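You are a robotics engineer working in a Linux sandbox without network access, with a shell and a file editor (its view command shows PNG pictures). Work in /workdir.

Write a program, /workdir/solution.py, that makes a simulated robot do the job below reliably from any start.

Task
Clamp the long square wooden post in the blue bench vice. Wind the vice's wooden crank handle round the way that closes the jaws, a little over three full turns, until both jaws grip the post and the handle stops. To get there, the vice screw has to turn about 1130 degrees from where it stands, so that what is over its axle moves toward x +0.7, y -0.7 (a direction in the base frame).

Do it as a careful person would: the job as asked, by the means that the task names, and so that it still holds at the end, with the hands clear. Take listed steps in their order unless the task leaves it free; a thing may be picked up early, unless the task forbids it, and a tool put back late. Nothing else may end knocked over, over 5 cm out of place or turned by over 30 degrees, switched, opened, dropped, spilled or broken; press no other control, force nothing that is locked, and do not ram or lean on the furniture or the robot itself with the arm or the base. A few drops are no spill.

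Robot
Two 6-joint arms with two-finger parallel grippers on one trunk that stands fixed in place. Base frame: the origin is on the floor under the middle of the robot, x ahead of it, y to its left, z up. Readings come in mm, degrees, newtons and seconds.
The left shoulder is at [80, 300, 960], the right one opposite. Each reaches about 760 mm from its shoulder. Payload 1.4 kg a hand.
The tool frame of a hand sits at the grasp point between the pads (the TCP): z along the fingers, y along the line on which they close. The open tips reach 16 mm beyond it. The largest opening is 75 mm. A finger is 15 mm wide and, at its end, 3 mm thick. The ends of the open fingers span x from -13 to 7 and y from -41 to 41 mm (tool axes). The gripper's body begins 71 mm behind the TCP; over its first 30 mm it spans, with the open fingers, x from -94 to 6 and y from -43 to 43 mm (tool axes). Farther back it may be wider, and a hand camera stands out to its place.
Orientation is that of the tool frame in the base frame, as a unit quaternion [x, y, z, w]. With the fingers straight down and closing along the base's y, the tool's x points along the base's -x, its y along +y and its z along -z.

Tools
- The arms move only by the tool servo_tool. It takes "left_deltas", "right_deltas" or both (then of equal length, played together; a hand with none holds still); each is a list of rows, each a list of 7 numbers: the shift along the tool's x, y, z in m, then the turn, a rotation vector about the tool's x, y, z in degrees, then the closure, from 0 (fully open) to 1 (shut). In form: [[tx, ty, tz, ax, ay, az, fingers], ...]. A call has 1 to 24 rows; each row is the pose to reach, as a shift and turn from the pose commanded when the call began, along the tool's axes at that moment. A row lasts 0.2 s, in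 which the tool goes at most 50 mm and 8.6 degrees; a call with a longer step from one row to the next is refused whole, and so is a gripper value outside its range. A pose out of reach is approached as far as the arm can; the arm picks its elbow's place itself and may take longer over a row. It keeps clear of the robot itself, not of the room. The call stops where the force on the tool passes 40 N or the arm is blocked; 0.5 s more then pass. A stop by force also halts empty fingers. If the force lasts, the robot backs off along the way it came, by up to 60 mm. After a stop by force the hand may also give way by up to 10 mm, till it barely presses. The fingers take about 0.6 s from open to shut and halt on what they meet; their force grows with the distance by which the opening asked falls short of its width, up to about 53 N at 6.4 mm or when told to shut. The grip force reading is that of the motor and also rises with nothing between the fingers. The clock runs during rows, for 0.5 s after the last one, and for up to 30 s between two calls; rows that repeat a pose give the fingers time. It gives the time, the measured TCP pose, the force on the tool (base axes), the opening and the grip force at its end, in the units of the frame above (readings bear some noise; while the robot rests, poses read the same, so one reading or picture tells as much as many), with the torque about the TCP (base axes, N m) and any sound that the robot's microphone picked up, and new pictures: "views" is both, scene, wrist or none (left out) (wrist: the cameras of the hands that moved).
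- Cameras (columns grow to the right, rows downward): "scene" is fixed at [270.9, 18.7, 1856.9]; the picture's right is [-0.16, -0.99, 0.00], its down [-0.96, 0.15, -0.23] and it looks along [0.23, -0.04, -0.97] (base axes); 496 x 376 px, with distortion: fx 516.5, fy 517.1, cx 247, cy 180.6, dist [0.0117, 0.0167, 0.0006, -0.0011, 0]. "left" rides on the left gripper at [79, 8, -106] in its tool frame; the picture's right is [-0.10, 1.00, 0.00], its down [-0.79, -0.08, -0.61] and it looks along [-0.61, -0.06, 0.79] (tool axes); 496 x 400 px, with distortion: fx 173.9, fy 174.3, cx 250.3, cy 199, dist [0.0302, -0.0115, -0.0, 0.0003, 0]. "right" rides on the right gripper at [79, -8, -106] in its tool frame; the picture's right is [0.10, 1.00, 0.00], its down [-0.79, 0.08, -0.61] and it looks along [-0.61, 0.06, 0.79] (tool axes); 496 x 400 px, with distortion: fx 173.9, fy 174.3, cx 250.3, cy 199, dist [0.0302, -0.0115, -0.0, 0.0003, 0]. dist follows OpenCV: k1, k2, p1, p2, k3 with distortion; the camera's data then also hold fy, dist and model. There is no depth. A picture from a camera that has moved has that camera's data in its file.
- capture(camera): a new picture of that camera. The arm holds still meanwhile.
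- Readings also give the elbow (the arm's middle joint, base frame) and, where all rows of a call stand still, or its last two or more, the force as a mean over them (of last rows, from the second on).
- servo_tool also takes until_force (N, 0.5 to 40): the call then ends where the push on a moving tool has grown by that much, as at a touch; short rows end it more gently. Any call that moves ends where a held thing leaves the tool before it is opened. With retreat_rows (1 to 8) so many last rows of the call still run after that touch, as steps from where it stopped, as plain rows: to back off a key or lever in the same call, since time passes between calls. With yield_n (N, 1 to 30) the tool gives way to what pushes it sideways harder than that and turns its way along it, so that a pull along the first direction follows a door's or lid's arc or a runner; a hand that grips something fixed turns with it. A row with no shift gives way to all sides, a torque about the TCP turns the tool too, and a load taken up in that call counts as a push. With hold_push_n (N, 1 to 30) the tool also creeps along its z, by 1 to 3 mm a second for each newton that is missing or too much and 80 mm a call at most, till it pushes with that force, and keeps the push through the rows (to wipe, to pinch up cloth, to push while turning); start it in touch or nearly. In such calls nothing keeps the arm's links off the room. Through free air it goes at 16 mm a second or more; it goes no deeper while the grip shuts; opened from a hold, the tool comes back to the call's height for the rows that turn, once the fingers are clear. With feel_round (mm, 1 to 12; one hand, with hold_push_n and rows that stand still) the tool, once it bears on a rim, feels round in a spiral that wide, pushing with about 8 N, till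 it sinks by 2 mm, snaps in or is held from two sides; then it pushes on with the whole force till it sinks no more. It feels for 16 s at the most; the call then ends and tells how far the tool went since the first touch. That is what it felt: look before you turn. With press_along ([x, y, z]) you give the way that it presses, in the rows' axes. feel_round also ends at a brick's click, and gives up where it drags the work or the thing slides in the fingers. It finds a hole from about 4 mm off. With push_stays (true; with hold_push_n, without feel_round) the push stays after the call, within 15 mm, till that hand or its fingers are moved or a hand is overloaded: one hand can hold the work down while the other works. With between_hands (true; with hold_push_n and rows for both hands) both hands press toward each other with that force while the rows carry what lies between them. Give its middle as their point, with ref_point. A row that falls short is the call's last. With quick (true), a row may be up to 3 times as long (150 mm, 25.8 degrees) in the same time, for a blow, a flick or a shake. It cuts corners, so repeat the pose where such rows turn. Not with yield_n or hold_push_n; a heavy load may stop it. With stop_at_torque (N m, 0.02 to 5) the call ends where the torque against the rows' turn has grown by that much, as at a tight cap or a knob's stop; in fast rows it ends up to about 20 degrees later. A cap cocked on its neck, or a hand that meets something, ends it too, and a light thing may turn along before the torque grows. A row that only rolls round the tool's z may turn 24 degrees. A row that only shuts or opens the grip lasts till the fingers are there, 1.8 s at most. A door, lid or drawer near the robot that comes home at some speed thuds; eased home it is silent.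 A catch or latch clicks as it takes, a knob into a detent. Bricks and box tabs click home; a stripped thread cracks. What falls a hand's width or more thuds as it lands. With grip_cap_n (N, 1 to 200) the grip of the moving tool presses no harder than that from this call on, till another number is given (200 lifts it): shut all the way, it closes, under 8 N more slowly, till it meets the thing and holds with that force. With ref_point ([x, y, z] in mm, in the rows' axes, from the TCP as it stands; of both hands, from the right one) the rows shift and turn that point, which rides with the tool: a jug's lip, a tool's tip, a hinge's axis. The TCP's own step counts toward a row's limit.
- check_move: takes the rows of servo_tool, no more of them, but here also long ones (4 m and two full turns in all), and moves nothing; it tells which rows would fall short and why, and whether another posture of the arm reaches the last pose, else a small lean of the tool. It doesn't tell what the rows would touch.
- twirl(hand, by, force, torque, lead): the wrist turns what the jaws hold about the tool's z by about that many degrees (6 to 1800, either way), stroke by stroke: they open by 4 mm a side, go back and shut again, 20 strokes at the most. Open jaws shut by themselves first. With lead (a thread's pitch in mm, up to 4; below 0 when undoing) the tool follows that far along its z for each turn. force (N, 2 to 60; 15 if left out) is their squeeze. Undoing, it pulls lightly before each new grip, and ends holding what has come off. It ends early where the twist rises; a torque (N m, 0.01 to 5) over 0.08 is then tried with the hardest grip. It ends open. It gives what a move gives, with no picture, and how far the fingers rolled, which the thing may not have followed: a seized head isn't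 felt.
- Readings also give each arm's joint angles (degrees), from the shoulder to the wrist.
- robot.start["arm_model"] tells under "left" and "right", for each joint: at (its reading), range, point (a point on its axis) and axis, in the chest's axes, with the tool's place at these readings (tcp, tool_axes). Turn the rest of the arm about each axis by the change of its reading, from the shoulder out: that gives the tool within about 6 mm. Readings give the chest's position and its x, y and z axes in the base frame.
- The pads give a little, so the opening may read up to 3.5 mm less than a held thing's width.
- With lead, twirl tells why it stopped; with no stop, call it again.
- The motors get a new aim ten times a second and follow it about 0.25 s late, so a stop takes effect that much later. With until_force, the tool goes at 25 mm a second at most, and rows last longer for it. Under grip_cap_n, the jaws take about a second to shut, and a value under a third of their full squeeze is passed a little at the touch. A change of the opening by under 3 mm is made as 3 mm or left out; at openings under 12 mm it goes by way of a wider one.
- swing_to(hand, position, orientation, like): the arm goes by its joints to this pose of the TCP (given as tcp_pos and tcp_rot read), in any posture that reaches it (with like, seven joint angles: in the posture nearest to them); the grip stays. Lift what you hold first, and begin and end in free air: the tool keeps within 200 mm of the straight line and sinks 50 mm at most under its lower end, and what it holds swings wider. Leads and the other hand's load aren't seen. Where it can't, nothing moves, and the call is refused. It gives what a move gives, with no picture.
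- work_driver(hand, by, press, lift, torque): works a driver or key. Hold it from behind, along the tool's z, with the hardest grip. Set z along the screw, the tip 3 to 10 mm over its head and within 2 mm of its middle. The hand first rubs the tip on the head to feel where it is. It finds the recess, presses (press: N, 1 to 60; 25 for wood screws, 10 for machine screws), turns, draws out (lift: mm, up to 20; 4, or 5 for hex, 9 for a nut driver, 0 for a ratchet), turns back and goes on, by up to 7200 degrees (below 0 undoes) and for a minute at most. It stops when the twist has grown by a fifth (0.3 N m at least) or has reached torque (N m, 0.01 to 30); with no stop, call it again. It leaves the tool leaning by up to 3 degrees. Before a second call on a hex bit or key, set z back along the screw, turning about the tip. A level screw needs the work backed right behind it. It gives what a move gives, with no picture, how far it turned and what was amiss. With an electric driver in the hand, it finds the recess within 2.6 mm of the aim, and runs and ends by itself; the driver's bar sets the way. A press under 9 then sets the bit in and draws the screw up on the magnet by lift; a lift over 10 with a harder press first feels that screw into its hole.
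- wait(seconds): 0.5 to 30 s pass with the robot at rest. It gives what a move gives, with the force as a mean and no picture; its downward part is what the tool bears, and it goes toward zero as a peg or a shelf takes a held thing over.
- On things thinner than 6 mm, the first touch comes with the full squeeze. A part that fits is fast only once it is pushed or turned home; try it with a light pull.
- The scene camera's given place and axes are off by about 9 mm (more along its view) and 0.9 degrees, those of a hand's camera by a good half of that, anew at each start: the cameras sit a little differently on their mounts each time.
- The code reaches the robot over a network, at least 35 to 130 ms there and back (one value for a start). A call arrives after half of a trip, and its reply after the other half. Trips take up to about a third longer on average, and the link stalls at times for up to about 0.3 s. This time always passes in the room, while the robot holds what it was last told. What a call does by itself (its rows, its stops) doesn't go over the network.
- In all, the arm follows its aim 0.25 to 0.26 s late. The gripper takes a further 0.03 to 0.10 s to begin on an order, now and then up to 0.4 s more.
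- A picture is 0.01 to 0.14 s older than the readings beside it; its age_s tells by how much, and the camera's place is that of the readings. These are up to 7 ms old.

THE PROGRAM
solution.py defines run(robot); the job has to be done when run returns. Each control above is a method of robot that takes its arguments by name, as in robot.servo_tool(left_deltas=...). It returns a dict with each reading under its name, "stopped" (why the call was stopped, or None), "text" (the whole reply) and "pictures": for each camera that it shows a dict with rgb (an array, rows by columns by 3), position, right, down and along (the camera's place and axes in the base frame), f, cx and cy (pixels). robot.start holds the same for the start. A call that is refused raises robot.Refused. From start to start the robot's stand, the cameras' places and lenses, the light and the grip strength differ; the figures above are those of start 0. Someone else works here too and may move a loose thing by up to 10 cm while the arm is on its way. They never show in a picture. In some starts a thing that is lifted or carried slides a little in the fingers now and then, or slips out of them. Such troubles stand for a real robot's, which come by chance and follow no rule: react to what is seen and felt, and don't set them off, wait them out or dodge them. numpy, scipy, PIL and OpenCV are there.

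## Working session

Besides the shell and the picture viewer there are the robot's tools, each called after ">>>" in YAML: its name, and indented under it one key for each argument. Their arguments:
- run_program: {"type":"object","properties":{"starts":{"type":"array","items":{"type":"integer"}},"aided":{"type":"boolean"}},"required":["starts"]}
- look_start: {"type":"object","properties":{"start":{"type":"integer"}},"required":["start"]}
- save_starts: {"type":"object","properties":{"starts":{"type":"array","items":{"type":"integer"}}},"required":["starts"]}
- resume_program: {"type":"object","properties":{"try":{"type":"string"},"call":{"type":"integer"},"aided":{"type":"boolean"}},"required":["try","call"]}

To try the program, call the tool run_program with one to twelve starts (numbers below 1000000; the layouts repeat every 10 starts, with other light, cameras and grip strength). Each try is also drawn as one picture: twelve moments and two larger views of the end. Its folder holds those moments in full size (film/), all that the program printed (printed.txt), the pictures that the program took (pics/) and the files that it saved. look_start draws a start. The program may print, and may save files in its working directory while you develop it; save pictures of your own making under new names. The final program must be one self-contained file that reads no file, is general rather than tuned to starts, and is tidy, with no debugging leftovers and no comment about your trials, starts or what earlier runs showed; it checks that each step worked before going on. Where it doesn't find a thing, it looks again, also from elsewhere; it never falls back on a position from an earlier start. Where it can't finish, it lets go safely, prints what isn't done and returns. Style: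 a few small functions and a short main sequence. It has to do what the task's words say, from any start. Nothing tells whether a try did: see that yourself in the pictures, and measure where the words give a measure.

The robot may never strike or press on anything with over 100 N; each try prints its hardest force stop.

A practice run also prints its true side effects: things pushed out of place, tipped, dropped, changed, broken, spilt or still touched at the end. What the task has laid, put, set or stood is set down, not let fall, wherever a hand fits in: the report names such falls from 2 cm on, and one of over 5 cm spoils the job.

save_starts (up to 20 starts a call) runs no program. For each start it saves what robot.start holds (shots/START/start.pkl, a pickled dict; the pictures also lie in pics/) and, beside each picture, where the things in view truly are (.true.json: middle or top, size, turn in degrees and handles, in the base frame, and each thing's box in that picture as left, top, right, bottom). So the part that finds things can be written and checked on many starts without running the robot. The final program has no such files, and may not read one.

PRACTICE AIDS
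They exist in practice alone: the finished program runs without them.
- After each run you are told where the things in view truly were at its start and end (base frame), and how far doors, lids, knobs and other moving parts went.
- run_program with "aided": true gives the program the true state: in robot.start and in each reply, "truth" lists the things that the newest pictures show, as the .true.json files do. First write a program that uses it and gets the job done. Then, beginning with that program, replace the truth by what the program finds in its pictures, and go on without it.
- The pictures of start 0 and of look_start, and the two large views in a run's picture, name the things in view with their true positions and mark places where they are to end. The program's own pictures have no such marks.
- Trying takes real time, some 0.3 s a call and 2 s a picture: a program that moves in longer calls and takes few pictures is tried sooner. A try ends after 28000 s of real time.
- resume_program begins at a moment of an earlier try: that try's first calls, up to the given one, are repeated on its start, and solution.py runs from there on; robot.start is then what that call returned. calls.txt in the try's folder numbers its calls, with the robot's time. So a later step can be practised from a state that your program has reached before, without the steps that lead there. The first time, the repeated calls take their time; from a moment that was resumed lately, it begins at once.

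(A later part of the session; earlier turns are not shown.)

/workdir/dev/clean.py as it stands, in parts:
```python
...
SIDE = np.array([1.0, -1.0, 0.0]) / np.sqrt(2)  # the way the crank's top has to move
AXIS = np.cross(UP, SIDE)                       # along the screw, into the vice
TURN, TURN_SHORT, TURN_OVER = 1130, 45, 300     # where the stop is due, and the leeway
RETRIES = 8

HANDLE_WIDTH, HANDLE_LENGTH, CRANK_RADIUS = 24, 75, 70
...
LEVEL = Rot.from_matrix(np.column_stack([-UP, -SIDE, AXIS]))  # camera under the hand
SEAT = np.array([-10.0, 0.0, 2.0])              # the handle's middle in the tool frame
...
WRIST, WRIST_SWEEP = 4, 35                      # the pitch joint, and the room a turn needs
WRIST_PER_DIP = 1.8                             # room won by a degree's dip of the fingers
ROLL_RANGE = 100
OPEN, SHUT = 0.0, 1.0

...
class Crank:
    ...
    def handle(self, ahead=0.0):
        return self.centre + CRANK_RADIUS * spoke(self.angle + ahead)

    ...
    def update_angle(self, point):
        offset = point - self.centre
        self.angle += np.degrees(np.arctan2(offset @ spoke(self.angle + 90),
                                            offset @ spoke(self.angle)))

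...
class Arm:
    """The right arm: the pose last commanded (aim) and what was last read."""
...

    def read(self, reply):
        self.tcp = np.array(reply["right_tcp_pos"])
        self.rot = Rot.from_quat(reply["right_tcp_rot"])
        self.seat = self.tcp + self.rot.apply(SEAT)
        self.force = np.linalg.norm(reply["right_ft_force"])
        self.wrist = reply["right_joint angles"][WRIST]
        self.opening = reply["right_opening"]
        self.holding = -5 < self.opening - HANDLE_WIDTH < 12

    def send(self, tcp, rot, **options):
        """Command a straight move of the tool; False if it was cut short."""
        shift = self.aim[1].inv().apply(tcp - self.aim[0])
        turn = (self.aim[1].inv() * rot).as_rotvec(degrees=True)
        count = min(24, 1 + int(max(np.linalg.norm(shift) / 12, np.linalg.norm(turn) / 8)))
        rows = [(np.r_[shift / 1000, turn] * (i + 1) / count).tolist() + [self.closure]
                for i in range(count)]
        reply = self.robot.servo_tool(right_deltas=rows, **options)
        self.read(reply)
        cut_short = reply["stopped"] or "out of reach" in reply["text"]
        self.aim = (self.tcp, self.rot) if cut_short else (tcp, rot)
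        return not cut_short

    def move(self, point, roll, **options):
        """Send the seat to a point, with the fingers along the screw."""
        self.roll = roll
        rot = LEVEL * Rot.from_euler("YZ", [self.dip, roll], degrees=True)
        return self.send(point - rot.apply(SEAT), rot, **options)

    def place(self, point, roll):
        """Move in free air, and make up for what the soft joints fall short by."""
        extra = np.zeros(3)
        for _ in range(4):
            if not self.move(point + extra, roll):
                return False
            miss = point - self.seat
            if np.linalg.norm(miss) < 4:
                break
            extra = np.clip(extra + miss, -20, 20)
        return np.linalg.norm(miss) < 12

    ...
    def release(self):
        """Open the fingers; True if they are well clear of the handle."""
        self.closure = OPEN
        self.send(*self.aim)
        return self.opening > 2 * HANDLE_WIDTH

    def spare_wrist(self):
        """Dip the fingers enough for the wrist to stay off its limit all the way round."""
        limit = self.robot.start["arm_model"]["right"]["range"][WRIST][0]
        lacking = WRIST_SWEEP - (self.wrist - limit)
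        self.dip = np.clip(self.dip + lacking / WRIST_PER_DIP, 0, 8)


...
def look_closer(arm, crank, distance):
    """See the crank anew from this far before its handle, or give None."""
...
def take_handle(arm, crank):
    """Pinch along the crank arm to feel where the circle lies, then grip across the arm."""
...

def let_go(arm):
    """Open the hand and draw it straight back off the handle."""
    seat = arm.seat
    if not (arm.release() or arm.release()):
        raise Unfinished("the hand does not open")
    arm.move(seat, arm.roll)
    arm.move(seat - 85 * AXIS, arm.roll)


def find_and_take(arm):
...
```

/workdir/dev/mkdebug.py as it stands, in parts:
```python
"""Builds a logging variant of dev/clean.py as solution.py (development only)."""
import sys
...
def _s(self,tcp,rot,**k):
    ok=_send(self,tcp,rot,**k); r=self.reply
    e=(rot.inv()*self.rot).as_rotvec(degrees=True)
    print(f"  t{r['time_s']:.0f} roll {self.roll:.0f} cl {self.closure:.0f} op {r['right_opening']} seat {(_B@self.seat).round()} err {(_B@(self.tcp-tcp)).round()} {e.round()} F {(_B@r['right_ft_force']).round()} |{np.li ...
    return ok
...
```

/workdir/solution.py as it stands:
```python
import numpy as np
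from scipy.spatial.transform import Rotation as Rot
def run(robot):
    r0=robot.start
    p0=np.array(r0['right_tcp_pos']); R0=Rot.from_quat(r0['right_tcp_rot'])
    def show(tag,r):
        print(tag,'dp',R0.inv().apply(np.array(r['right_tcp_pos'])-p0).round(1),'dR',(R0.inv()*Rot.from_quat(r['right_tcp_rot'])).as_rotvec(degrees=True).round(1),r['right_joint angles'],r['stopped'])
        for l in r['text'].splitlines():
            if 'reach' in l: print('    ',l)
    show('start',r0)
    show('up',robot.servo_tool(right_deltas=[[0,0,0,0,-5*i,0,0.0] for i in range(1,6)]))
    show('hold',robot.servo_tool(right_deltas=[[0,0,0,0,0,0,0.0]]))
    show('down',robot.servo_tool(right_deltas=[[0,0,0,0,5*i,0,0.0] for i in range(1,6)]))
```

```bash
cd /workdir && cp dev/clean.py dev/clean_v1.py && python3 - <<'E'
s=open('dev/clean.py').read()
old=s[s.index('        cut_short = reply["stopped"] or "out of reach"'):s.index('    def move(self, point')]
new='''        if reply["stopped"]:
            self.aim = self.tcp, self.rot
        elif "out of reach" in reply["text"]:
            self.aim = self.tcp if shift.any() else tcp, self.rot
        else:
            self.aim = tcp, rot
            return True
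        return False

'''
s=s.replace(old,new)
s=s.replace('''    arm.move(seat - 85 * AXIS, arm.roll)
''','''    arm.move(seat - 85 * AXIS, arm.roll)
    arm.aim = arm.tcp, arm.rot  # in free air the readings tell the command best
''')
s=s.replace("RETRIES = 8\n","RETRIES = 8                                     # new grips after a slip or an early stop\n")
s=s.replace("ROLL_RANGE = 100\n","ROLL_RANGE = 100                                # the wrist's roll either way from LEVEL\n")
open('dev/clean.py','w').write(s)
E
diff dev/clean_v1.py dev/clean.py
cat > dev/faults.py <<'E'

# injected faults: first scene picture unusable, first entry 38 mm off, grips dropped mid-stroke
_n={'see':0,'enter':0,'move':0}
_see2=see_crank
def see_crank(pic,*a):
    if not a and _n['see']==0:
        _n['see']=1; print('FAULT blind scene'); return None
    return _see2(pic,*a)
_enter=enter
def enter(arm,crank):
    _n['enter']+=1
    if _n['enter']==1:
        print('FAULT entry off'); crank.centre=crank.centre+38*SIDE
    ok=_enter(arm,crank); print('ENTER',ok); return ok
_mv=Arm.move
def _m(self,point,roll,**k):
    if self.closure==SHUT:
        _n['move']+=1
        if _n['move'] in (3,12,22):
            print('FAULT drop'); self.release(); return False
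    return _mv(self,point,roll,**k)
Arm.move=_m
E
python3 dev/mkdebug.py dev/faults.py && python3 -c "import ast;ast.parse(open('solution.py').read())"
```

```text
16c16
< RETRIES = 8
---
> RETRIES = 8                                     # new grips after a slip or an early stop
27c27
< ROLL_RANGE = 100
---
> ROLL_RANGE = 100                                # the wrist's roll either way from LEVEL
94,96c94,101
<         cut_short = reply["stopped"] or "out of reach" in reply["text"]
<         self.aim = (self.tcp, self.rot) if cut_short else (tcp, rot)
<         return not cut_short
---
>         if reply["stopped"]:
>             self.aim = self.tcp, self.rot
>         elif "out of reach" in reply["text"]:
>             self.aim = self.tcp if shift.any() else tcp, self.rot
>         else:
>             self.aim = tcp, rot
>             return True
>         return False
279a285
>     arm.aim = arm.tcp, arm.rot  # in free air the readings tell the command best
```

>>> run_program:
  starts: [20,21,29]

```text
start 20: the program ran to its end; ended at 324 s after 205 calls; force stops 0; side effects: none; picture: runs/012_start20/film.png
truly, at the start (base frame, mm): vice screw middle [640.0, 4.0, 971.0], turned to 0.0 degrees (shut 0.0, open 3060.0); lock bench first top drawer middle [355.0, 652.0, 718.0], slid to 0.0 (shut 0.0, open 368.0)
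truly, at the end (base frame, mm): vice screw middle [668.0, -25.0, 948.0], turned to 1140.1 degrees (shut 0.0, open 3060.0); vice jaw middle [749.0, 113.0, 970.0], slid to 25.3 (shut 0.0, open 68.0); offcut middle [780.0, 143.0, 972.0], turned 135.0 degrees; lock bench first top drawer middle [355.0, 652.0, 718.0], slid to 0.0 (shut 0.0, open 368.0)
truly, parts that move: vice screw turns from 0 (shut) to 3060 (open) degrees: 0 at the start, 0 to 1140.1 on the way, 1140.1 at the end; lock bench first top drawer slides from 0 (shut) to 368 (open) mm: 0 at the start, 0 to 0 on the way, 0 at the end; sample door thumb turn turns from 0 (shut) to 90 (open) degrees: 0 at the start, 0 to 0 on the way, 0 at the end; vice jaw slides from 0 (shut) to 68 (open) mm: 0 at the start, 0 to 25.3 on the way, 25.3 at the end
The post is clamped: the handle stopped after 1142 degrees.

start 21: the program ran to its end; ended at 219 s after 157 calls; force stops 0; side effects: none; picture: runs/012_start21/film.png
truly, at the start (base frame, mm): vice screw middle [569.0, 4.0, 971.0], turned to 0.0 degrees (shut 0.0, open 3060.0); vice jaw middle [660.0, 95.0, 970.0], slid to 0.0 (shut 0.0, open 68.0); offcut middle [701.0, 135.0, 972.0], turned 135.0 degrees; lock bench first top drawer middle [284.0, 652.0, 718.0], slid to 0.0 (shut 0.0, open 368.0)
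truly, at the end (base frame, mm): vice screw middle [564.0, 9.0, 879.0], turned to 550.2 degrees (shut 0.0, open 3060.0); vice jaw middle [669.0, 103.0, 970.0], slid to 12.2 (shut 0.0, open 68.0); offcut middle [701.0, 135.0, 972.0], turned 135.0 degrees; sample door thumb turn middle [450.0, 591.0, 1070.0], turned to 0.0 degrees (shut 0.0, open 90.0); lock bench first top drawer middle [284.0, 652.0, 718.0], slid to 0.0 (shut 0.0, open 368.0)
truly, parts that move: vice screw turns from 0 (shut) to 3060 (open) degrees: 0 at the start, 0 to 550.2 on the way, 550.2 at the end; vice jaw slides from 0 (shut) to 68 (open) mm: 0 at the start, 0 to 12.2 on the way, 12.2 at the end; lock bench first top drawer slides from 0 (shut) to 368 (open) mm: 0 at the start, 0 to 0 on the way, 0 at the end; sample door thumb turn turns from 0 (shut) to 90 (open) degrees: 0 at the start, 0 to 0 on the way, 0 at the end
Clamping the post is not finished: the handle was missed after 548 degrees.

start 29: the program ran to its end; ended at 296 s after 202 calls; force stops 0; side effects: none; picture: runs/012_start29/film.png
truly, at the start (base frame, mm): vice screw middle [569.0, 4.0, 971.0], turned to 0.0 degrees (shut 0.0, open 3060.0); vice jaw middle [660.0, 95.0, 970.0], slid to 0.0 (shut 0.0, open 68.0); offcut middle [701.0, 135.0, 972.0], turned 135.0 degrees; lock bench first top drawer middle [284.0, 652.0, 718.0], slid to 0.0 (shut 0.0, open 368.0)
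truly, at the end (base frame, mm): vice screw middle [598.0, -25.0, 948.0], turned to 1139.5 degrees (shut 0.0, open 3060.0); vice jaw middle [678.0, 113.0, 970.0], slid to 25.3 (shut 0.0, open 68.0); offcut middle [709.0, 143.0, 972.0], turned 135.0 degrees; lock bench first top drawer middle [284.0, 652.0, 718.0], slid to 0.0 (shut 0.0, open 368.0)
truly, parts that move: vice screw turns from 0 (shut) to 3060 (open) degrees: 0 at the start, 0 to 1139.5 on the way, 1139.5 at the end; vice jaw slides from 0 (shut) to 68 (open) mm: 0 at the start, 0 to 25.3 on the way, 25.3 at the end; lock bench first top drawer slides from 0 (shut) to 368 (open) mm: 0 at the start, 0 to 0 on the way, 0 at the end; sample door thumb turn turns from 0 (shut) to 90 (open) degrees: 0 at the start, 0 to 0 on the way, 0 at the end
The post is clamped: the handle stopped after 1147 degrees.
```

```bash
cd /workdir && for s in 20 21 29; do echo == $s; grep -v '^  t' runs/012_start$s/log.txt | cut -c1-100 | tr '\n' ';' ; echo; done; echo; head -42 runs/012_start21/log.txt; echo ...; tail -62 runs/012_start21/log.txt
```

```text
== 20
FAULT blind scene;SEE (array([422., 459., 979.]), 4);SEE (array([446., 454., 988.]), 0);SEE (array([439., 454., 989.]), -4);SEE (array([436., 454., 988.]), -4);FAULT entry off;ENTER False;SEE (array([ 442.,  457., 1005.]), -26);SEE (array([442., 453., 988.]), 2);SEE (array([440., 453., 989.]), 0);SEE (array([437., 453., 988.]), 0);ENTER True;TAKE True [437. 453. 921.] 2 dip 0.0;FAULT drop;STROKE lost 62;SEE (array([432., 515., 950.]), 56);ENTER True;TAKE True [437. 453. 921.] 65 dip 0.0;STROKE turned 92;TAKE True [437. 453. 921.] 94 dip 0.0;STROKE turned 277;TAKE True [437. 454. 921.] 274 dip 0.0;FAULT drop;STROKE lost 274;SEE None;SEE None;SEE (array([443., 383.,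 927.]), -78);ENTER True;TAKE True [437. 456. 921.] 272 dip 0.0;STROKE turned 449;TAKE True [437. 454. 921.] 450 dip 0.0;FAULT drop;STROKE lost 450;SEE None;SEE (array([430., 528., 916.]), 84);ENTER True;TAKE True [437. 456. 920.] 457 dip 0.0;STROKE turned 634;TAKE True [437. 455. 921.] 632 dip 0.0;STROKE turned 811;TAKE True [437. 453. 921.] 815 dip 0.0;STROKE turned 990;TAKE True [437. 453. 921.] 990 dip 0.0;STROKE stopped 1142;The post is clamped: the handle stopped after 1142 degrees.;
== 21
FAULT blind scene;SEE (array([362., 396., 999.]), 8);SEE (array([ 392.,  394., 1008.]), 6);SEE (array([ 379.,  398., 1004.]), 8);SEE (array([ 377.,  399., 1003.]), 8);FAULT entry off;ENTER False;SEE (array([366., 399., 980.]), -28);SEE (array([ 383.,  396., 1004.]), 8);SEE (array([ 374.,  399., 1004.]), 6);SEE (array([ 377.,  400., 1004.]), 8);ENTER True;TAKE True [377. 390. 932.] 10 dip 0.4;FAULT drop;STROKE lost 63;SEE (array([373., 459., 967.]), 60);ENTER True;TAKE True [377. 398. 936.] 63 dip 0.4;STROKE turned 88;TAKE True [377. 400. 936.] 92 dip 0.4;STROKE turned 270;TAKE True [377. 400. 936.] 265 dip 0.4;FAULT drop;STROKE lost 296;SEE (array([388., 334., 967.]), -54);ENTER True;TAKE True [377. 403. 935.] 293 dip 0.4;STROKE turned 458;TAKE True [377. 402. 935.] 462 dip 0.4;FAULT drop;STROKE lost 552;SEE (array([387., 386., 872.]), -162);ENTER False;SEE None;SEE (array([380., 385., 869.]), -162);ENTER False;SEE None;SEE (array([392., 384., 874.]), -158);ENTER False;SEE (array([397., 383., 876.]), -160);ENTER False;SEE None;SEE (array([394., 383., 873.]), -162);ENTER False;SEE None;SEE (array([392., 384., 874.]), -162);ENTER False;Clamping the post is not finished: the handle was missed after 548 degrees.;
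== 29
FAULT blind scene;SEE (array([ 373.,  395., 1001.]), -2);SEE (array([ 386.,  391., 1023.]), -4);SEE (array([ 385.,  392., 1022.]), -4);SEE (array([ 381.,  391., 1018.]), -2);FAULT entry off;ENTER False;SEE (array([367., 414., 984.]), 52);SEE (array([ 381.,  391., 1020.]), -4);SEE (array([ 381.,  391., 1019.]), -6);SEE (array([ 378.,  391., 1018.]), -4);ENTER True;TAKE True [378. 396. 942.] -4 dip 0.0;FAULT drop;STROKE lost 54;SEE (array([376., 448., 984.]), 48);ENTER True;TAKE True [378. 395. 941.] 52 dip 0.0;STROKE turned 98;TAKE True [378. 391. 941.] 100 dip 0.0;STROKE turned 281;TAKE True [378. 389. 942.] 279 dip 0.0;FAULT drop;STROKE lost 279;SEE None;SEE None;SEE (array([370., 324., 957.]), -76);ENTER True;TAKE True [378. 391. 941.] 280 dip 0.0;STROKE turned 449;TAKE True [378. 391. 941.] 449 dip 0.0;FAULT drop;STROKE lost 472;SEE None;SEE None;SEE None;ENTER True;TAKE True [378. 392. 941.] 473 dip 0.0;STROKE turned 628;TAKE True [378. 391. 941.] 627 dip 0.0;STROKE turned 809;TAKE True [378. 391. 941.] 810 dip 0.0;STROKE turned 995;TAKE True [378. 389. 941.] 993 dip 0.0;STROKE stopped 1143;The post is clamped: the handle stopped after 1147 degrees.;

FAULT blind scene
  t3 roll 0 cl 0 op 75.0 seat [ 97. 502. 967.] err [0. 1. 3.] [ 0. -0. -1.] F [ 1. -0.  4.] |4| j5 -74.7 
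SEE (array([362., 396., 999.]), 8)
  t8 roll 0 cl 0 op 75.0 seat [200. 396. 979.] err [-2. -1. -4.] [0. 0. 1.] F [-0.  1. -4.] |4| j5 -69.4 
  t9 roll 0 cl 0 op 75.0 seat [202. 396. 983.] err [-2. -1. -4.] [-0.  0.  1.] F [-0.  0. -4.] |4| j5 -67.7 
SEE (array([ 392.,  394., 1008.]), 6)
  t13 roll 0 cl 0 op 75.0 seat [ 288.  395. 1000.] err [-3.  0.  2.] [ 0. -0.  0.] F [-5. -1.  1.] |5| j5 -61.6 
SEE (array([ 379.,  398., 1004.]), 8)
  t15 roll 0 cl 0 op 75.0 seat [ 305.  398. 1000.] err [-3. -0.  3.] [ 0. -1.  0.] F [-5. -1.  0.] |5| j5 -60.7 
  t16 roll 0 cl 0 op 75.0 seat [309. 398. 997.] err [-3. -0.  2.] [-0. -0.  0.] F [-4. -0.  1.] |4| j5 -60.7 
SEE (array([ 377.,  399., 1003.]), 8)
FAULT entry off
  t19 roll 8 cl 0 op 75.0 seat [ 300.  436. 1005.] err [-2. -1.  3.] [-0. -1. -1.] F [-5. -3. -1.] |6| j5 -59.1 
  t21 roll 8 cl 0 op 75.0 seat [ 319.  438. 1006.] err [-58.   1.   3.] [-1. -0. -0.] F [ 1.  2. -0.] |2| j5 -56.4 stopped in row 4 (right hand): the force on the tool changed by as much as was asked; the commanded pose now lies on the row's line, as far along as the tool got
ENTER False
  t22 roll 8 cl 0 op 75.0 seat [ 319.  438. 1006.] err [0. 0. 0.] [0. 0. 0.] F [0. 2. 0.] |2| j5 -56.4 
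  t23 roll 8 cl 0 op 75.0 seat [ 318.  438. 1006.] err [-0. -0. -0.] [-0. -0. -0.] F [1. 3. 0.] |3| j5 -56.4 
  t25 roll 8 cl 0 op 75.0 seat [ 236.  437. 1001.] err [ 3. -1. -5.] [1. 1. 0.] F [ 5.  3. -2.] |6| j5 -59.9 
SEE (array([366., 399., 980.]), -28)
  t27 roll 0 cl 0 op 75.0 seat [204. 400. 970.] err [-2.  1.  6.] [-0. -0. -0.] F [1. 1. 2.] |2| j5 -75.1 
  t28 roll 0 cl 0 op 75.0 seat [206. 399. 965.] err [-2.  1.  7.] [-0. -1. -0.] F [-0.  1.  2.] |3| j5 -77.0 
SEE (array([ 383.,  396., 1004.]), 8)
  t32 roll 0 cl 0 op 75.0 seat [ 278.  394. 1001.] err [-5. -2.  8.] [-0. -1. -0.] F [-3. -1.  1.] |3| j5 -63.0 
  t32 roll 0 cl 0 op 75.0 seat [283. 396. 988.] err [-5. -1.  3.] [-0.  0.  0.] F [-3. -1.  3.] |4| j5 -63.8 
  t33 roll 0 cl 0 op 75.0 seat [284. 396. 990.] err [-5. -0. -0.] [-0.  0.  0.] F [-1.  0. -2.] |2| j5 -63.3 
SEE (array([ 374.,  399., 1004.]), 6)
  t36 roll 0 cl 0 op 75.0 seat [ 299.  400. 1005.] err [-5.  0.  8.] [-0. -1. -0.] F [-6. -2.  3.] |7| j5 -60.9 
  t36 roll 0 cl 0 op 75.0 seat [304. 398. 992.] err [-6. -1.  3.] [-0.  0.  0.] F [-4. -1.  1.] |4| j5 -61.7 
  t37 roll 0 cl 0 op 75.0 seat [306. 399. 995.] err [-4. -1.  2.] [-0. -0.  0.] F [-2. -0. -2.] |3| j5 -61.3 
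SEE (array([ 377.,  400., 1004.]), 8)
  t40 roll 8 cl 0 op 75.0 seat [ 301.  399. 1007.] err [-0. -0.  3.] [-0. -1. -1.] F [ 6.  2. -3.] |7| j5 -59.5 
  t43 roll 8 cl 0 op 75.0 seat [ 372.  400. 1014.] err [-4.  0. 10.] [-0. -1. -1.] F [-7. -2.  1.] |7| j5 -53.7 
ENTER True
  t46 roll -82 cl 0 op 75.0 seat [ 374.  401. 1015.] err [-2.  1. 11.] [ 1. -0. -0.] F [-0.  1.  3.] |3| j5 -59.4 
  t47 roll -82 cl 0 op 75.0 seat [ 376.  400. 1003.] err [-3.  1. 10.] [ 1. -0.  0.] F [-1.  0.  2.] |2| j5 -61.4 
  t48 roll -82 cl 1 op 23.9 seat [ 377.  399. 1001.] err [-2.  1.  9.] [ 1. -0. -0.] F [-1.  0.  0.] |1| j5 -61.2 
  t49 roll -82 cl 0 op 74.5 seat [ 377.  399. 1002.] err [-2.  1.  9.] [ 1. -0. -0.] F [-1.  1.  3.] |3| j5 -61.4 
  t52 roll 8 cl 0 op 74.5 seat [ 374.  397. 1002.] err [-3. -2.  1.] [-0. -0. -0.] F [-1. -1.  0.] |2| j5 -53.3 
  t54 roll 8 cl 1 op 23.7 seat [ 374.  402. 1002.] err [-2.  3.  1.] [ 1. -0. -0.] F [1. 0. 0.] |1| j5 -52.9 
TAKE True [377. 390. 932.] 10 dip 0.4
  t55 roll 40 cl 1 op 23.7 seat [372. 437. 992.] err [-5.  2.  7.] [-0. -1. -2.] F [-4. -2.  2.] |5| j5 -54.9 
  t57 roll 68 cl 1 op 23.7 seat [371. 460. 969.] err [-5.  6. 11.] [-1. -1. -2.] F [-9. -2.  0.] |9| j5 -60.5 
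...
TAKE True [377. 402. 935.] 462 dip 0.4
  t166 roll -48 cl 1 op 23.7 seat [376. 455. 887.] err [-1.  1. -2.] [-0.  0. -0.] F [-0.  1.  1.] |1| j5 -73.4 
  t168 roll -18 cl 1 op 23.7 seat [376. 423. 868.] err [-1.  0. -0.] [-1.  1. -0.] F [ 2.  1. -0.] |2| j5 -75.0 
  t169 roll 12 cl 1 op 23.5 seat [376. 388. 868.] err [-1.  1.  1.] [-1.  1. -1.] F [ 5.  3. -0.] |6| j5 -77.5 
FAULT drop
  t170 roll 12 cl 0 op 75.0 seat [376. 388. 869.] err [-1.  1.  3.] [-1. -0.  0.] F [-1.  1. -0.] |1| j5 -78.5 
STROKE lost 552
  t171 roll 12 cl 0 op 75.0 seat [376. 388. 870.] err [-1.  1.  3.] [-1. -0.  0.] F [ 1.  2. -1.] |2| j5 -78.5 
  t172 roll 12 cl 0 op 75.0 seat [375. 388. 869.] err [-1.  0. -1.] [-0. -0.  1.] F [ 1.  0. -3.] |3| j5 -78.5 
  t174 roll 12 cl 0 op 75.0 seat [314. 388. 868.] err [23. -0. -1.] [0. 0. 1.] F [ 2.  1. -4.] |5| j5 -87.6 REACH
  t174 roll 0 cl 0 op 75.0 seat [311. 388. 869.] err [19. -2. 11.] [-0.  1. 11.] F [ 4.  1. -5.] |6| j5 -87.5 REACH
SEE (array([387., 386., 872.]), -162)
  t177 roll 14 cl 0 op 75.0 seat [308. 387. 869.] err [6. 2. 2.] [-0.  1. -3.] F [ 2. -0. -4.] |4| j5 -87.6 REACH
ENTER False
  t178 roll 14 cl 0 op 75.0 seat [308. 387. 869.] err [0. 0. 0.] [0. 0. 0.] F [ 2.  0. -4.] |4| j5 -87.6 
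  t178 roll 14 cl 0 op 75.0 seat [308. 386. 871.] err [ 0. -0.  2.] [ 0.  1. -0.] F [ 1. -0. -4.] |4| j5 -87.5 
  t179 roll 14 cl 0 op 75.0 seat [308. 386. 871.] err [85. -0.  2.] [-0.  1. -0.] F [ 1. -1. -3.] |3| j5 -87.5 REACH
  t180 roll 0 cl 0 op 75.0 seat [306. 388. 869.] err [14.  1. 11.] [ 0.  1. 11.] F [ 2. -0. -5.] |5| j5 -87.5 REACH
SEE None
  t182 roll 0 cl 0 op 75.0 seat [300. 395. 870.] err [ 8. -8. -1.] [0. 1. 6.] F [ 2. -0. -3.] |3| j5 -87.7 REACH
SEE (array([380., 385., 869.]), -162)
  t185 roll 14 cl 0 op 75.0 seat [301. 392. 871.] err [-1.  8.  3.] [ 0.  1. -5.] F [ 1.  0. -2.] |2| j5 -87.7 REACH
ENTER False
  t186 roll 14 cl 0 op 75.0 seat [301. 391. 871.] err [ 0. -0. -0.] [-0.  0. -0.] F [-2. -0. -1.] |2| j5 -87.7 
  t186 roll 14 cl 0 op 75.0 seat [303. 390. 874.] err [ 2. -2.  4.] [-0.  1. -0.] F [-1. -2. -0.] |2| j5 -87.8 
  t187 roll 14 cl 0 op 75.0 seat [303. 390. 874.] err [87. -1.  4.] [-0.  1. -0.] F [-0. -1. -0.] |1| j5 -87.8 REACH
  t188 roll 0 cl 0 op 75.0 seat [303. 392. 874.] err [11.  5. 15.] [-0.  1. 11.] F [ 0.  0. -1.] |1| j5 -87.8 REACH
SEE None
  t190 roll 0 cl 0 op 75.0 seat [298. 396. 870.] err [ 6. -7. -1.] [0. 1. 6.] F [ 1. -0. -2.] |2| j5 -87.7 REACH
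SEE (array([392., 384., 874.]), -158)
  t192 roll 16 cl 0 op 75.0 seat [299. 391. 870.] err [-3. 10.  2.] [ 0.  1. -6.] F [ 1. -1. -2.] |2| j5 -87.8 REACH
ENTER False
  t193 roll 16 cl 0 op 75.0 seat [299. 391. 871.] err [0. 0. 0.] [ 0. -0.  0.] F [ 1. -0. -2.] |2| j5 -87.8 
  t194 roll 16 cl 0 op 75.0 seat [299. 390. 872.] err [ 1. -1.  2.] [ 0.  1. -3.] F [-0.  1. -6.] |6| j5 -87.7 
  t195 roll 16 cl 0 op 75.0 seat [293. 392. 875.] err [79.  1.  5.] [ 0.  1. -3.] F [ 2. -0. -3.] |3| j5 -87.4 REACH
  t196 roll 0 cl 0 op 75.0 seat [293. 391. 874.] err [ 1.  7. 14.] [-0.  1. 11.] F [ 1.  1. -1.] |1| j5 -87.5 REACH
SEE (array([397., 383., 876.]), -160)
  t198 roll 18 cl 0 op 75.0 seat [297. 386. 876.] err [-5.  7.  7.] [ 0.  1. -4.] F [-2. -0.  2.] |3| j5 -87.5 REACH
ENTER False
  t199 roll 18 cl 0 op 75.0 seat [297. 386. 876.] err [ 0. -0.  0.] [-0.  0. -0.] F [-3. -0.  1.] |3| j5 -87.5 
  t200 roll 18 cl 0 op 75.0 seat [300. 386. 880.] err [3. 0. 4.] [ 0.  0. -0.] F [-1. -0.  4.] |4| j5 -87.7 
  t201 roll 18 cl 0 op 75.0 seat [300. 386. 880.] err [88.  0.  4.] [-0.  0. -0.] F [-2. -0.  2.] |3| j5 -87.7 REACH
  t201 roll 0 cl 0 op 75.0 seat [300. 387. 879.] err [ 9.  4. 19.] [ 0.  0. 15.] F [-3.  0.  3.] |5| j5 -87.7 REACH
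SEE None
  t204 roll 0 cl 0 op 75.0 seat [299. 391. 876.] err [ 7. -7.  4.] [-0.  1.  7.] F [-2. -1.  4.] |4| j5 -87.8 REACH
SEE (array([394., 383., 873.]), -162)
  t206 roll 17 cl 0 op 75.0 seat [298. 388. 873.] err [-3.  7.  4.] [ 0.  1. -5.] F [-1. -0.  2.] |3| j5 -87.8 REACH
ENTER False
  t207 roll 17 cl 0 op 75.0 seat [298. 388. 873.] err [0. 0. 0.] [0. 0. 0.] F [-1. -1.  2.] |3| j5 -87.8 
  t208 roll 17 cl 0 op 75.0 seat [300. 387. 874.] err [ 1. -0.  1.] [ 0.  1. -2.] F [-1.  0.  0.] |1| j5 -87.8 
  t209 roll 17 cl 0 op 75.0 seat [292. 387. 870.] err [78. -0. -3.] [ 0.  2. -2.] F [ 2.  1. -4.] |4| j5 -87.8 REACH
  t210 roll 0 cl 0 op 75.0 seat [292. 388. 869.] err [0. 4. 9.] [-0.  2. 12.] F [ 1.  1. -2.] |2| j5 -87.9 REACH
SEE None
  t212 roll 0 cl 0 op 75.0 seat [292. 393. 870.] err [-0. -7. -3.] [0. 2. 6.] F [ 1. -1. -7.] |7| j5 -87.8 REACH
SEE (array([392., 384., 874.]), -162)
  t214 roll 16 cl 0 op 75.0 seat [297. 389. 874.] err [-5.  8.  6.] [ 0.  1. -6.] F [-1.  1. -2.] |2| j5 -87.8 REACH
ENTER False
  t215 roll 16 cl 0 op 75.0 seat [297. 389. 874.] err [ 0. -0.  0.] [-0.  0. -0.] F [-1.  1. -1.] |2| j5 -87.8 
  t216 roll 16 cl 0 op 75.0 seat [298. 389. 876.] err [ 1. -0.  2.] [ 0.  1. -3.] F [-1. -0. -1.] |2| j5 -87.7 
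  t217 roll 16 cl 0 op 75.0 seat [292. 388. 874.] err [80. -1. -0.] [-0.  2. -3.] F [ 1. -0. -4.] |5| j5 -87.8 REACH
  t219 roll 16 cl 0 op 75.0 seat [223. 389. 937.] err [1. 1. 3.] [-0. -0. -0.] F [ 4.  1. -4.] |5| j5 -85.0 
Clamping the post is not finished: the handle was missed after 548 degrees.
```

```bash
cd /workdir && python3 - <<'E'
s=open('dev/clean.py').read()
a=s.index('    def read(self, reply):'); b=s.index('    def place(self, point, roll):')
new='''    def read(self, reply):
        self.tcp = np.array(reply["right_tcp_pos"])
        self.rot = Rot.from_quat(reply["right_tcp_rot"])
        self.seat = self.tcp + self.rot.apply(SEAT)
        self.force = np.linalg.norm(reply["right_ft_force"])
        self.wrist = reply["right_joint angles"][WRIST]
        self.opening = reply["right_opening"]
        self.holding = -5 < self.opening - HANDLE_WIDTH < 12

    def send(self, tcp, rot, **options):
        """Command a straight move of the tool: "arrived", "stopped" or "out of reach"."""
        shift = self.aim[1].inv().apply(tcp - self.aim[0])
        turn = (self.aim[1].inv() * rot).as_rotvec(degrees=True)
        count = min(24, 1 + int(max(np.linalg.norm(shift) / 12, np.linalg.norm(turn) / 8)))
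        rows = [(np.r_[shift / 1000, turn] * (i + 1) / count).tolist() + [self.closure]
                for i in range(count)]
        reply = self.robot.servo_tool(right_deltas=rows, **options)
        self.read(reply)
        if reply["stopped"]:
            self.aim = self.tcp, self.rot
            return "stopped"
        if "out of reach" in reply["text"]:
            self.aim = (self.tcp if shift.any() else tcp), self.rot
            return "out of reach"
        self.aim = tcp, rot
        return "arrived"

    def move(self, point, roll, **options):
        """Send the seat to a point, fingers along the screw but dipped if the joints need it."""
        self.roll = roll
        while True:
            rot = LEVEL * Rot.from_euler("YZ", [self.dip, roll], degrees=True)
            outcome = self.send(point - rot.apply(SEAT), rot, **options)
            if outcome != "out of reach" or self.dip >= MOST_DIP:
                return outcome == "arrived"
            self.dip = min(self.dip + 4, MOST_DIP)

'''
s=s[:a]+new+s[b:]
s=s.replace("lacking / WRIST_PER_DIP, 0, 8)","lacking / WRIST_PER_DIP, 0, MOST_DIP)")
s=s.replace("WRIST_PER_DIP = 1.8                             # room won by a degree's dip of the fingers\n",
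"WRIST_PER_DIP, MOST_DIP = 1.8, 8                # room won by a degree's dip of the fingers\n")
s=s.replace('''    let_go(arm)
    seen = look_closer(arm, crank, 85)
    if seen:
        crank.update_angle(seen.handle())
    return enter(arm, crank) and take_handle(arm, crank)
''','''    winding_dip = arm.dip
    let_go(arm)
    seen = look_closer(arm, crank, 85)
    if seen:
        crank.update_angle(seen.handle())
    if not enter(arm, crank):
        return False
    arm.dip = winding_dip
    return take_handle(arm, crank)
''')
open('dev/clean.py','w').write(s)
m=open('dev/mkdebug.py').read()
m=m.replace("""{r['stopped'] or ('' if ok else 'REACH')}""","""dip {self.dip:.0f} {r['stopped'] or ('' if ok=='arrived' else 'REACH')}""")
open('dev/mkdebug.py','w').write(m)
E
cat > dev/faults.py <<'E'

# injected faults: first scene picture unusable, first entry 38 mm off, grips dropped at set angles
_n={'see':0,'enter':0,'drop':[180,360+150,720+215,1120]}
_see2=see_crank
def see_crank(pic,*a):
    if not a and _n['see']==0:
        _n['see']=1; print('FAULT blind scene'); return None
    return _see2(pic,*a)
_enter=enter
def enter(arm,crank):
    _n['enter']+=1; _n['crank']=crank
    if _n['enter']==1:
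        print('FAULT entry off'); crank.centre=crank.centre-38*SIDE
    ok=_enter(arm,crank); print('ENTER',ok); return ok
_mv=Arm.move
def _m(self,point,roll,**k):
    if self.closure==SHUT and _n['drop'] and _n['crank'].angle>_n['drop'][0]-14:
        _n['drop'].pop(0); print('FAULT drop'); self.release(); return False
    return _mv(self,point,roll,**k)
Arm.move=_m
E
python3 dev/mkdebug.py dev/faults.py && python3 -c "import ast;ast.parse(open('solution.py').read())"; cat dev/summ.py
```

```text
import sys,re,glob,numpy as np
for f in sorted(glob.glob(f'/workdir/runs/{sys.argv[1]}*/log.txt')):
    t=open(f).read()
    F=[int(x) for x in re.findall(r'\|(\d+)\|',t)]; j=[float(x) for x in re.findall(r'j5 (\S+)',t)]
    op=[float(x) for x in re.findall(r'cl 1 op (\S+)',t)]
    print(f.split('/')[-2],'see',len(re.findall('SEE',t)),'none',t.count('SEE None'),'ang',re.findall(r'SEE.*, (-?\d+)\)',t)[-1:],'Fmax',max(F[:-10]),max(F),'j5',min(j[:-1]),'op',min(op),max(op),'dip',re.findall(r'dip (\S+)',t)[-1:],''.join(x[0] for x in re.findall(r'TAKE (\w+)',t)),''.join(x[0] for x in re.findall(r'STROKE (\w+)',t)),t.splitlines()[-1][-30:])
```

>>> run_program:
  starts: [21,29,25,38]

```text
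start 21: the program ran to its end; ended at 302 s after 204 calls; force stops 0; side effects: none; picture: runs/013_start21/film.png
truly, at the start (base frame, mm): vice screw middle [569.0, 4.0, 971.0], turned to 0.0 degrees (shut 0.0, open 3060.0); vice jaw middle [660.0, 95.0, 970.0], slid to 0.0 (shut 0.0, open 68.0); offcut middle [701.0, 135.0, 972.0], turned 135.0 degrees; lock bench first top drawer middle [284.0, 652.0, 718.0], slid to 0.0 (shut 0.0, open 368.0)
truly, at the end (base frame, mm): vice screw middle [598.0, -25.0, 947.0], turned to 1141.1 degrees (shut 0.0, open 3060.0); vice jaw middle [678.0, 113.0, 970.0], slid to 25.4 (shut 0.0, open 68.0); offcut middle [709.0, 143.0, 972.0], turned 135.0 degrees; lock bench first top drawer middle [284.0, 652.0, 718.0], slid to 0.0 (shut 0.0, open 368.0)
truly, parts that move: vice screw turns from 0 (shut) to 3060 (open) degrees: 0 at the start, 0 to 1141.1 on the way, 1141.1 at the end; vice jaw slides from 0 (shut) to 68 (open) mm: 0 at the start, 0 to 25.4 on the way, 25.4 at the end; lock bench first top drawer slides from 0 (shut) to 368 (open) mm: 0 at the start, 0 to 0 on the way, 0 at the end; sample door thumb turn turns from 0 (shut) to 90 (open) degrees: 0 at the start, 0 to 0 on the way, 0 at the end
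The post is clamped: the handle stopped after 1132 degrees.

start 29: the program ran to its end; ended at 300 s after 203 calls; force stops 0; side effects: none; picture: runs/013_start29/film.png
truly, at the start (base frame, mm): vice screw middle [569.0, 4.0, 971.0], turned to 0.0 degrees (shut 0.0, open 3060.0); vice jaw middle [660.0, 95.0, 970.0], slid to 0.0 (shut 0.0, open 68.0); offcut middle [701.0, 135.0, 972.0], turned 135.0 degrees; lock bench first top drawer middle [284.0, 652.0, 718.0], slid to 0.0 (shut 0.0, open 368.0)
truly, at the end (base frame, mm): vice screw middle [597.0, -24.0, 949.0], turned to 1139.2 degrees (shut 0.0, open 3060.0); vice jaw middle [678.0, 113.0, 970.0], slid to 25.3 (shut 0.0, open 68.0); offcut middle [709.0, 143.0, 972.0], turned 135.0 degrees; lock bench first top drawer middle [284.0, 652.0, 718.0], slid to 0.0 (shut 0.0, open 368.0)
truly, parts that move: vice screw turns from 0 (shut) to 3060 (open) degrees: 0 at the start, 0 to 1139.2 on the way, 1139.2 at the end; vice jaw slides from 0 (shut) to 68 (open) mm: 0 at the start, 0 to 25.3 on the way, 25.3 at the end; lock bench first top drawer slides from 0 (shut) to 368 (open) mm: 0 at the start, 0 to 0 on the way, 0 at the end; sample door thumb turn turns from 0 (shut) to 90 (open) degrees: 0 at the start, 0 to 0 on the way, 0 at the end
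The post is clamped: the handle stopped after 1144 degrees.

start 25: the program ran to its end; ended at 303 s after 201 calls; force stops 0; side effects: none; picture: runs/013_start25/film.png
truly, at the start (base frame, mm): vice screw middle [605.0, -32.0, 971.0], turned to 0.0 degrees (shut 0.0, open 3060.0); sample door thumb turn middle [485.0, 556.0, 1070.0], turned to 0.0 degrees (shut 0.0, open 90.0); lock bench first top drawer middle [319.0, 616.0, 718.0], slid to 0.0 (shut 0.0, open 368.0); vice jaw middle [696.0, 59.0, 970.0], slid to 0.0 (shut 0.0, open 68.0)
truly, at the end (base frame, mm): vice screw middle [633.0, -60.0, 948.0], turned to 1140.4 degrees (shut 0.0, open 3060.0); vice jaw middle [714.0, 77.0, 970.0], slid to 25.3 (shut 0.0, open 68.0); offcut middle [744.0, 108.0, 972.0], turned 135.0 degrees; sample door thumb turn middle [485.0, 556.0, 1070.0], turned to 0.0 degrees (shut 0.0, open 90.0); lock bench first top drawer middle [319.0, 616.0, 718.0], slid to 0.0 (shut 0.0, open 368.0)
truly, parts that move: vice screw turns from 0 (shut) to 3060 (open) degrees: 0 at the start, 0 to 1140.4 on the way, 1140.4 at the end; sample door thumb turn turns from 0 (shut) to 90 (open) degrees: 0 at the start, 0 to 0 on the way, 0 at the end; lock bench first top drawer slides from 0 (shut) to 368 (open) mm: 0 at the start, 0 to 0 on the way, 0 at the end; vice jaw slides from 0 (shut) to 68 (open) mm: 0 at the start, 0 to 25.3 on the way, 25.3 at the end
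The post is clamped: the handle stopped after 1144 degrees.

start 38: the program ran to its end; ended at 304 s after 202 calls; force stops 0; side effects: none; picture: runs/013_start38/film.png
truly, at the start (base frame, mm): vice screw middle [605.0, -32.0, 971.0], turned to 0.0 degrees (shut 0.0, open 3060.0); lock bench first top drawer middle [319.0, 616.0, 718.0], slid to 0.0 (shut 0.0, open 368.0); vice jaw middle [696.0, 59.0, 970.0], slid to 0.0 (shut 0.0, open 68.0)
truly, at the end (base frame, mm): vice screw middle [633.0, -60.0, 948.0], turned to 1140.6 degrees (shut 0.0, open 3060.0); vice jaw middle [714.0, 77.0, 970.0], slid to 25.3 (shut 0.0, open 68.0); offcut middle [744.0, 108.0, 972.0], turned 135.0 degrees; lock bench first top drawer middle [319.0, 616.0, 718.0], slid to 0.0 (shut 0.0, open 368.0)
truly, parts that move: vice screw turns from 0 (shut) to 3060 (open) degrees: 0 at the start, 0 to 1140.6 on the way, 1140.6 at the end; lock bench first top drawer slides from 0 (shut) to 368 (open) mm: 0 at the start, 0 to 0 on the way, 0 at the end; vice jaw slides from 0 (shut) to 68 (open) mm: 0 at the start, 0 to 25.3 on the way, 25.3 at the end; sample door thumb turn turns from 0 (shut) to 90 (open) degrees: 0 at the start, 0 to 0 on the way, 0 at the end
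The post is clamped: the handle stopped after 1142 degrees.
```

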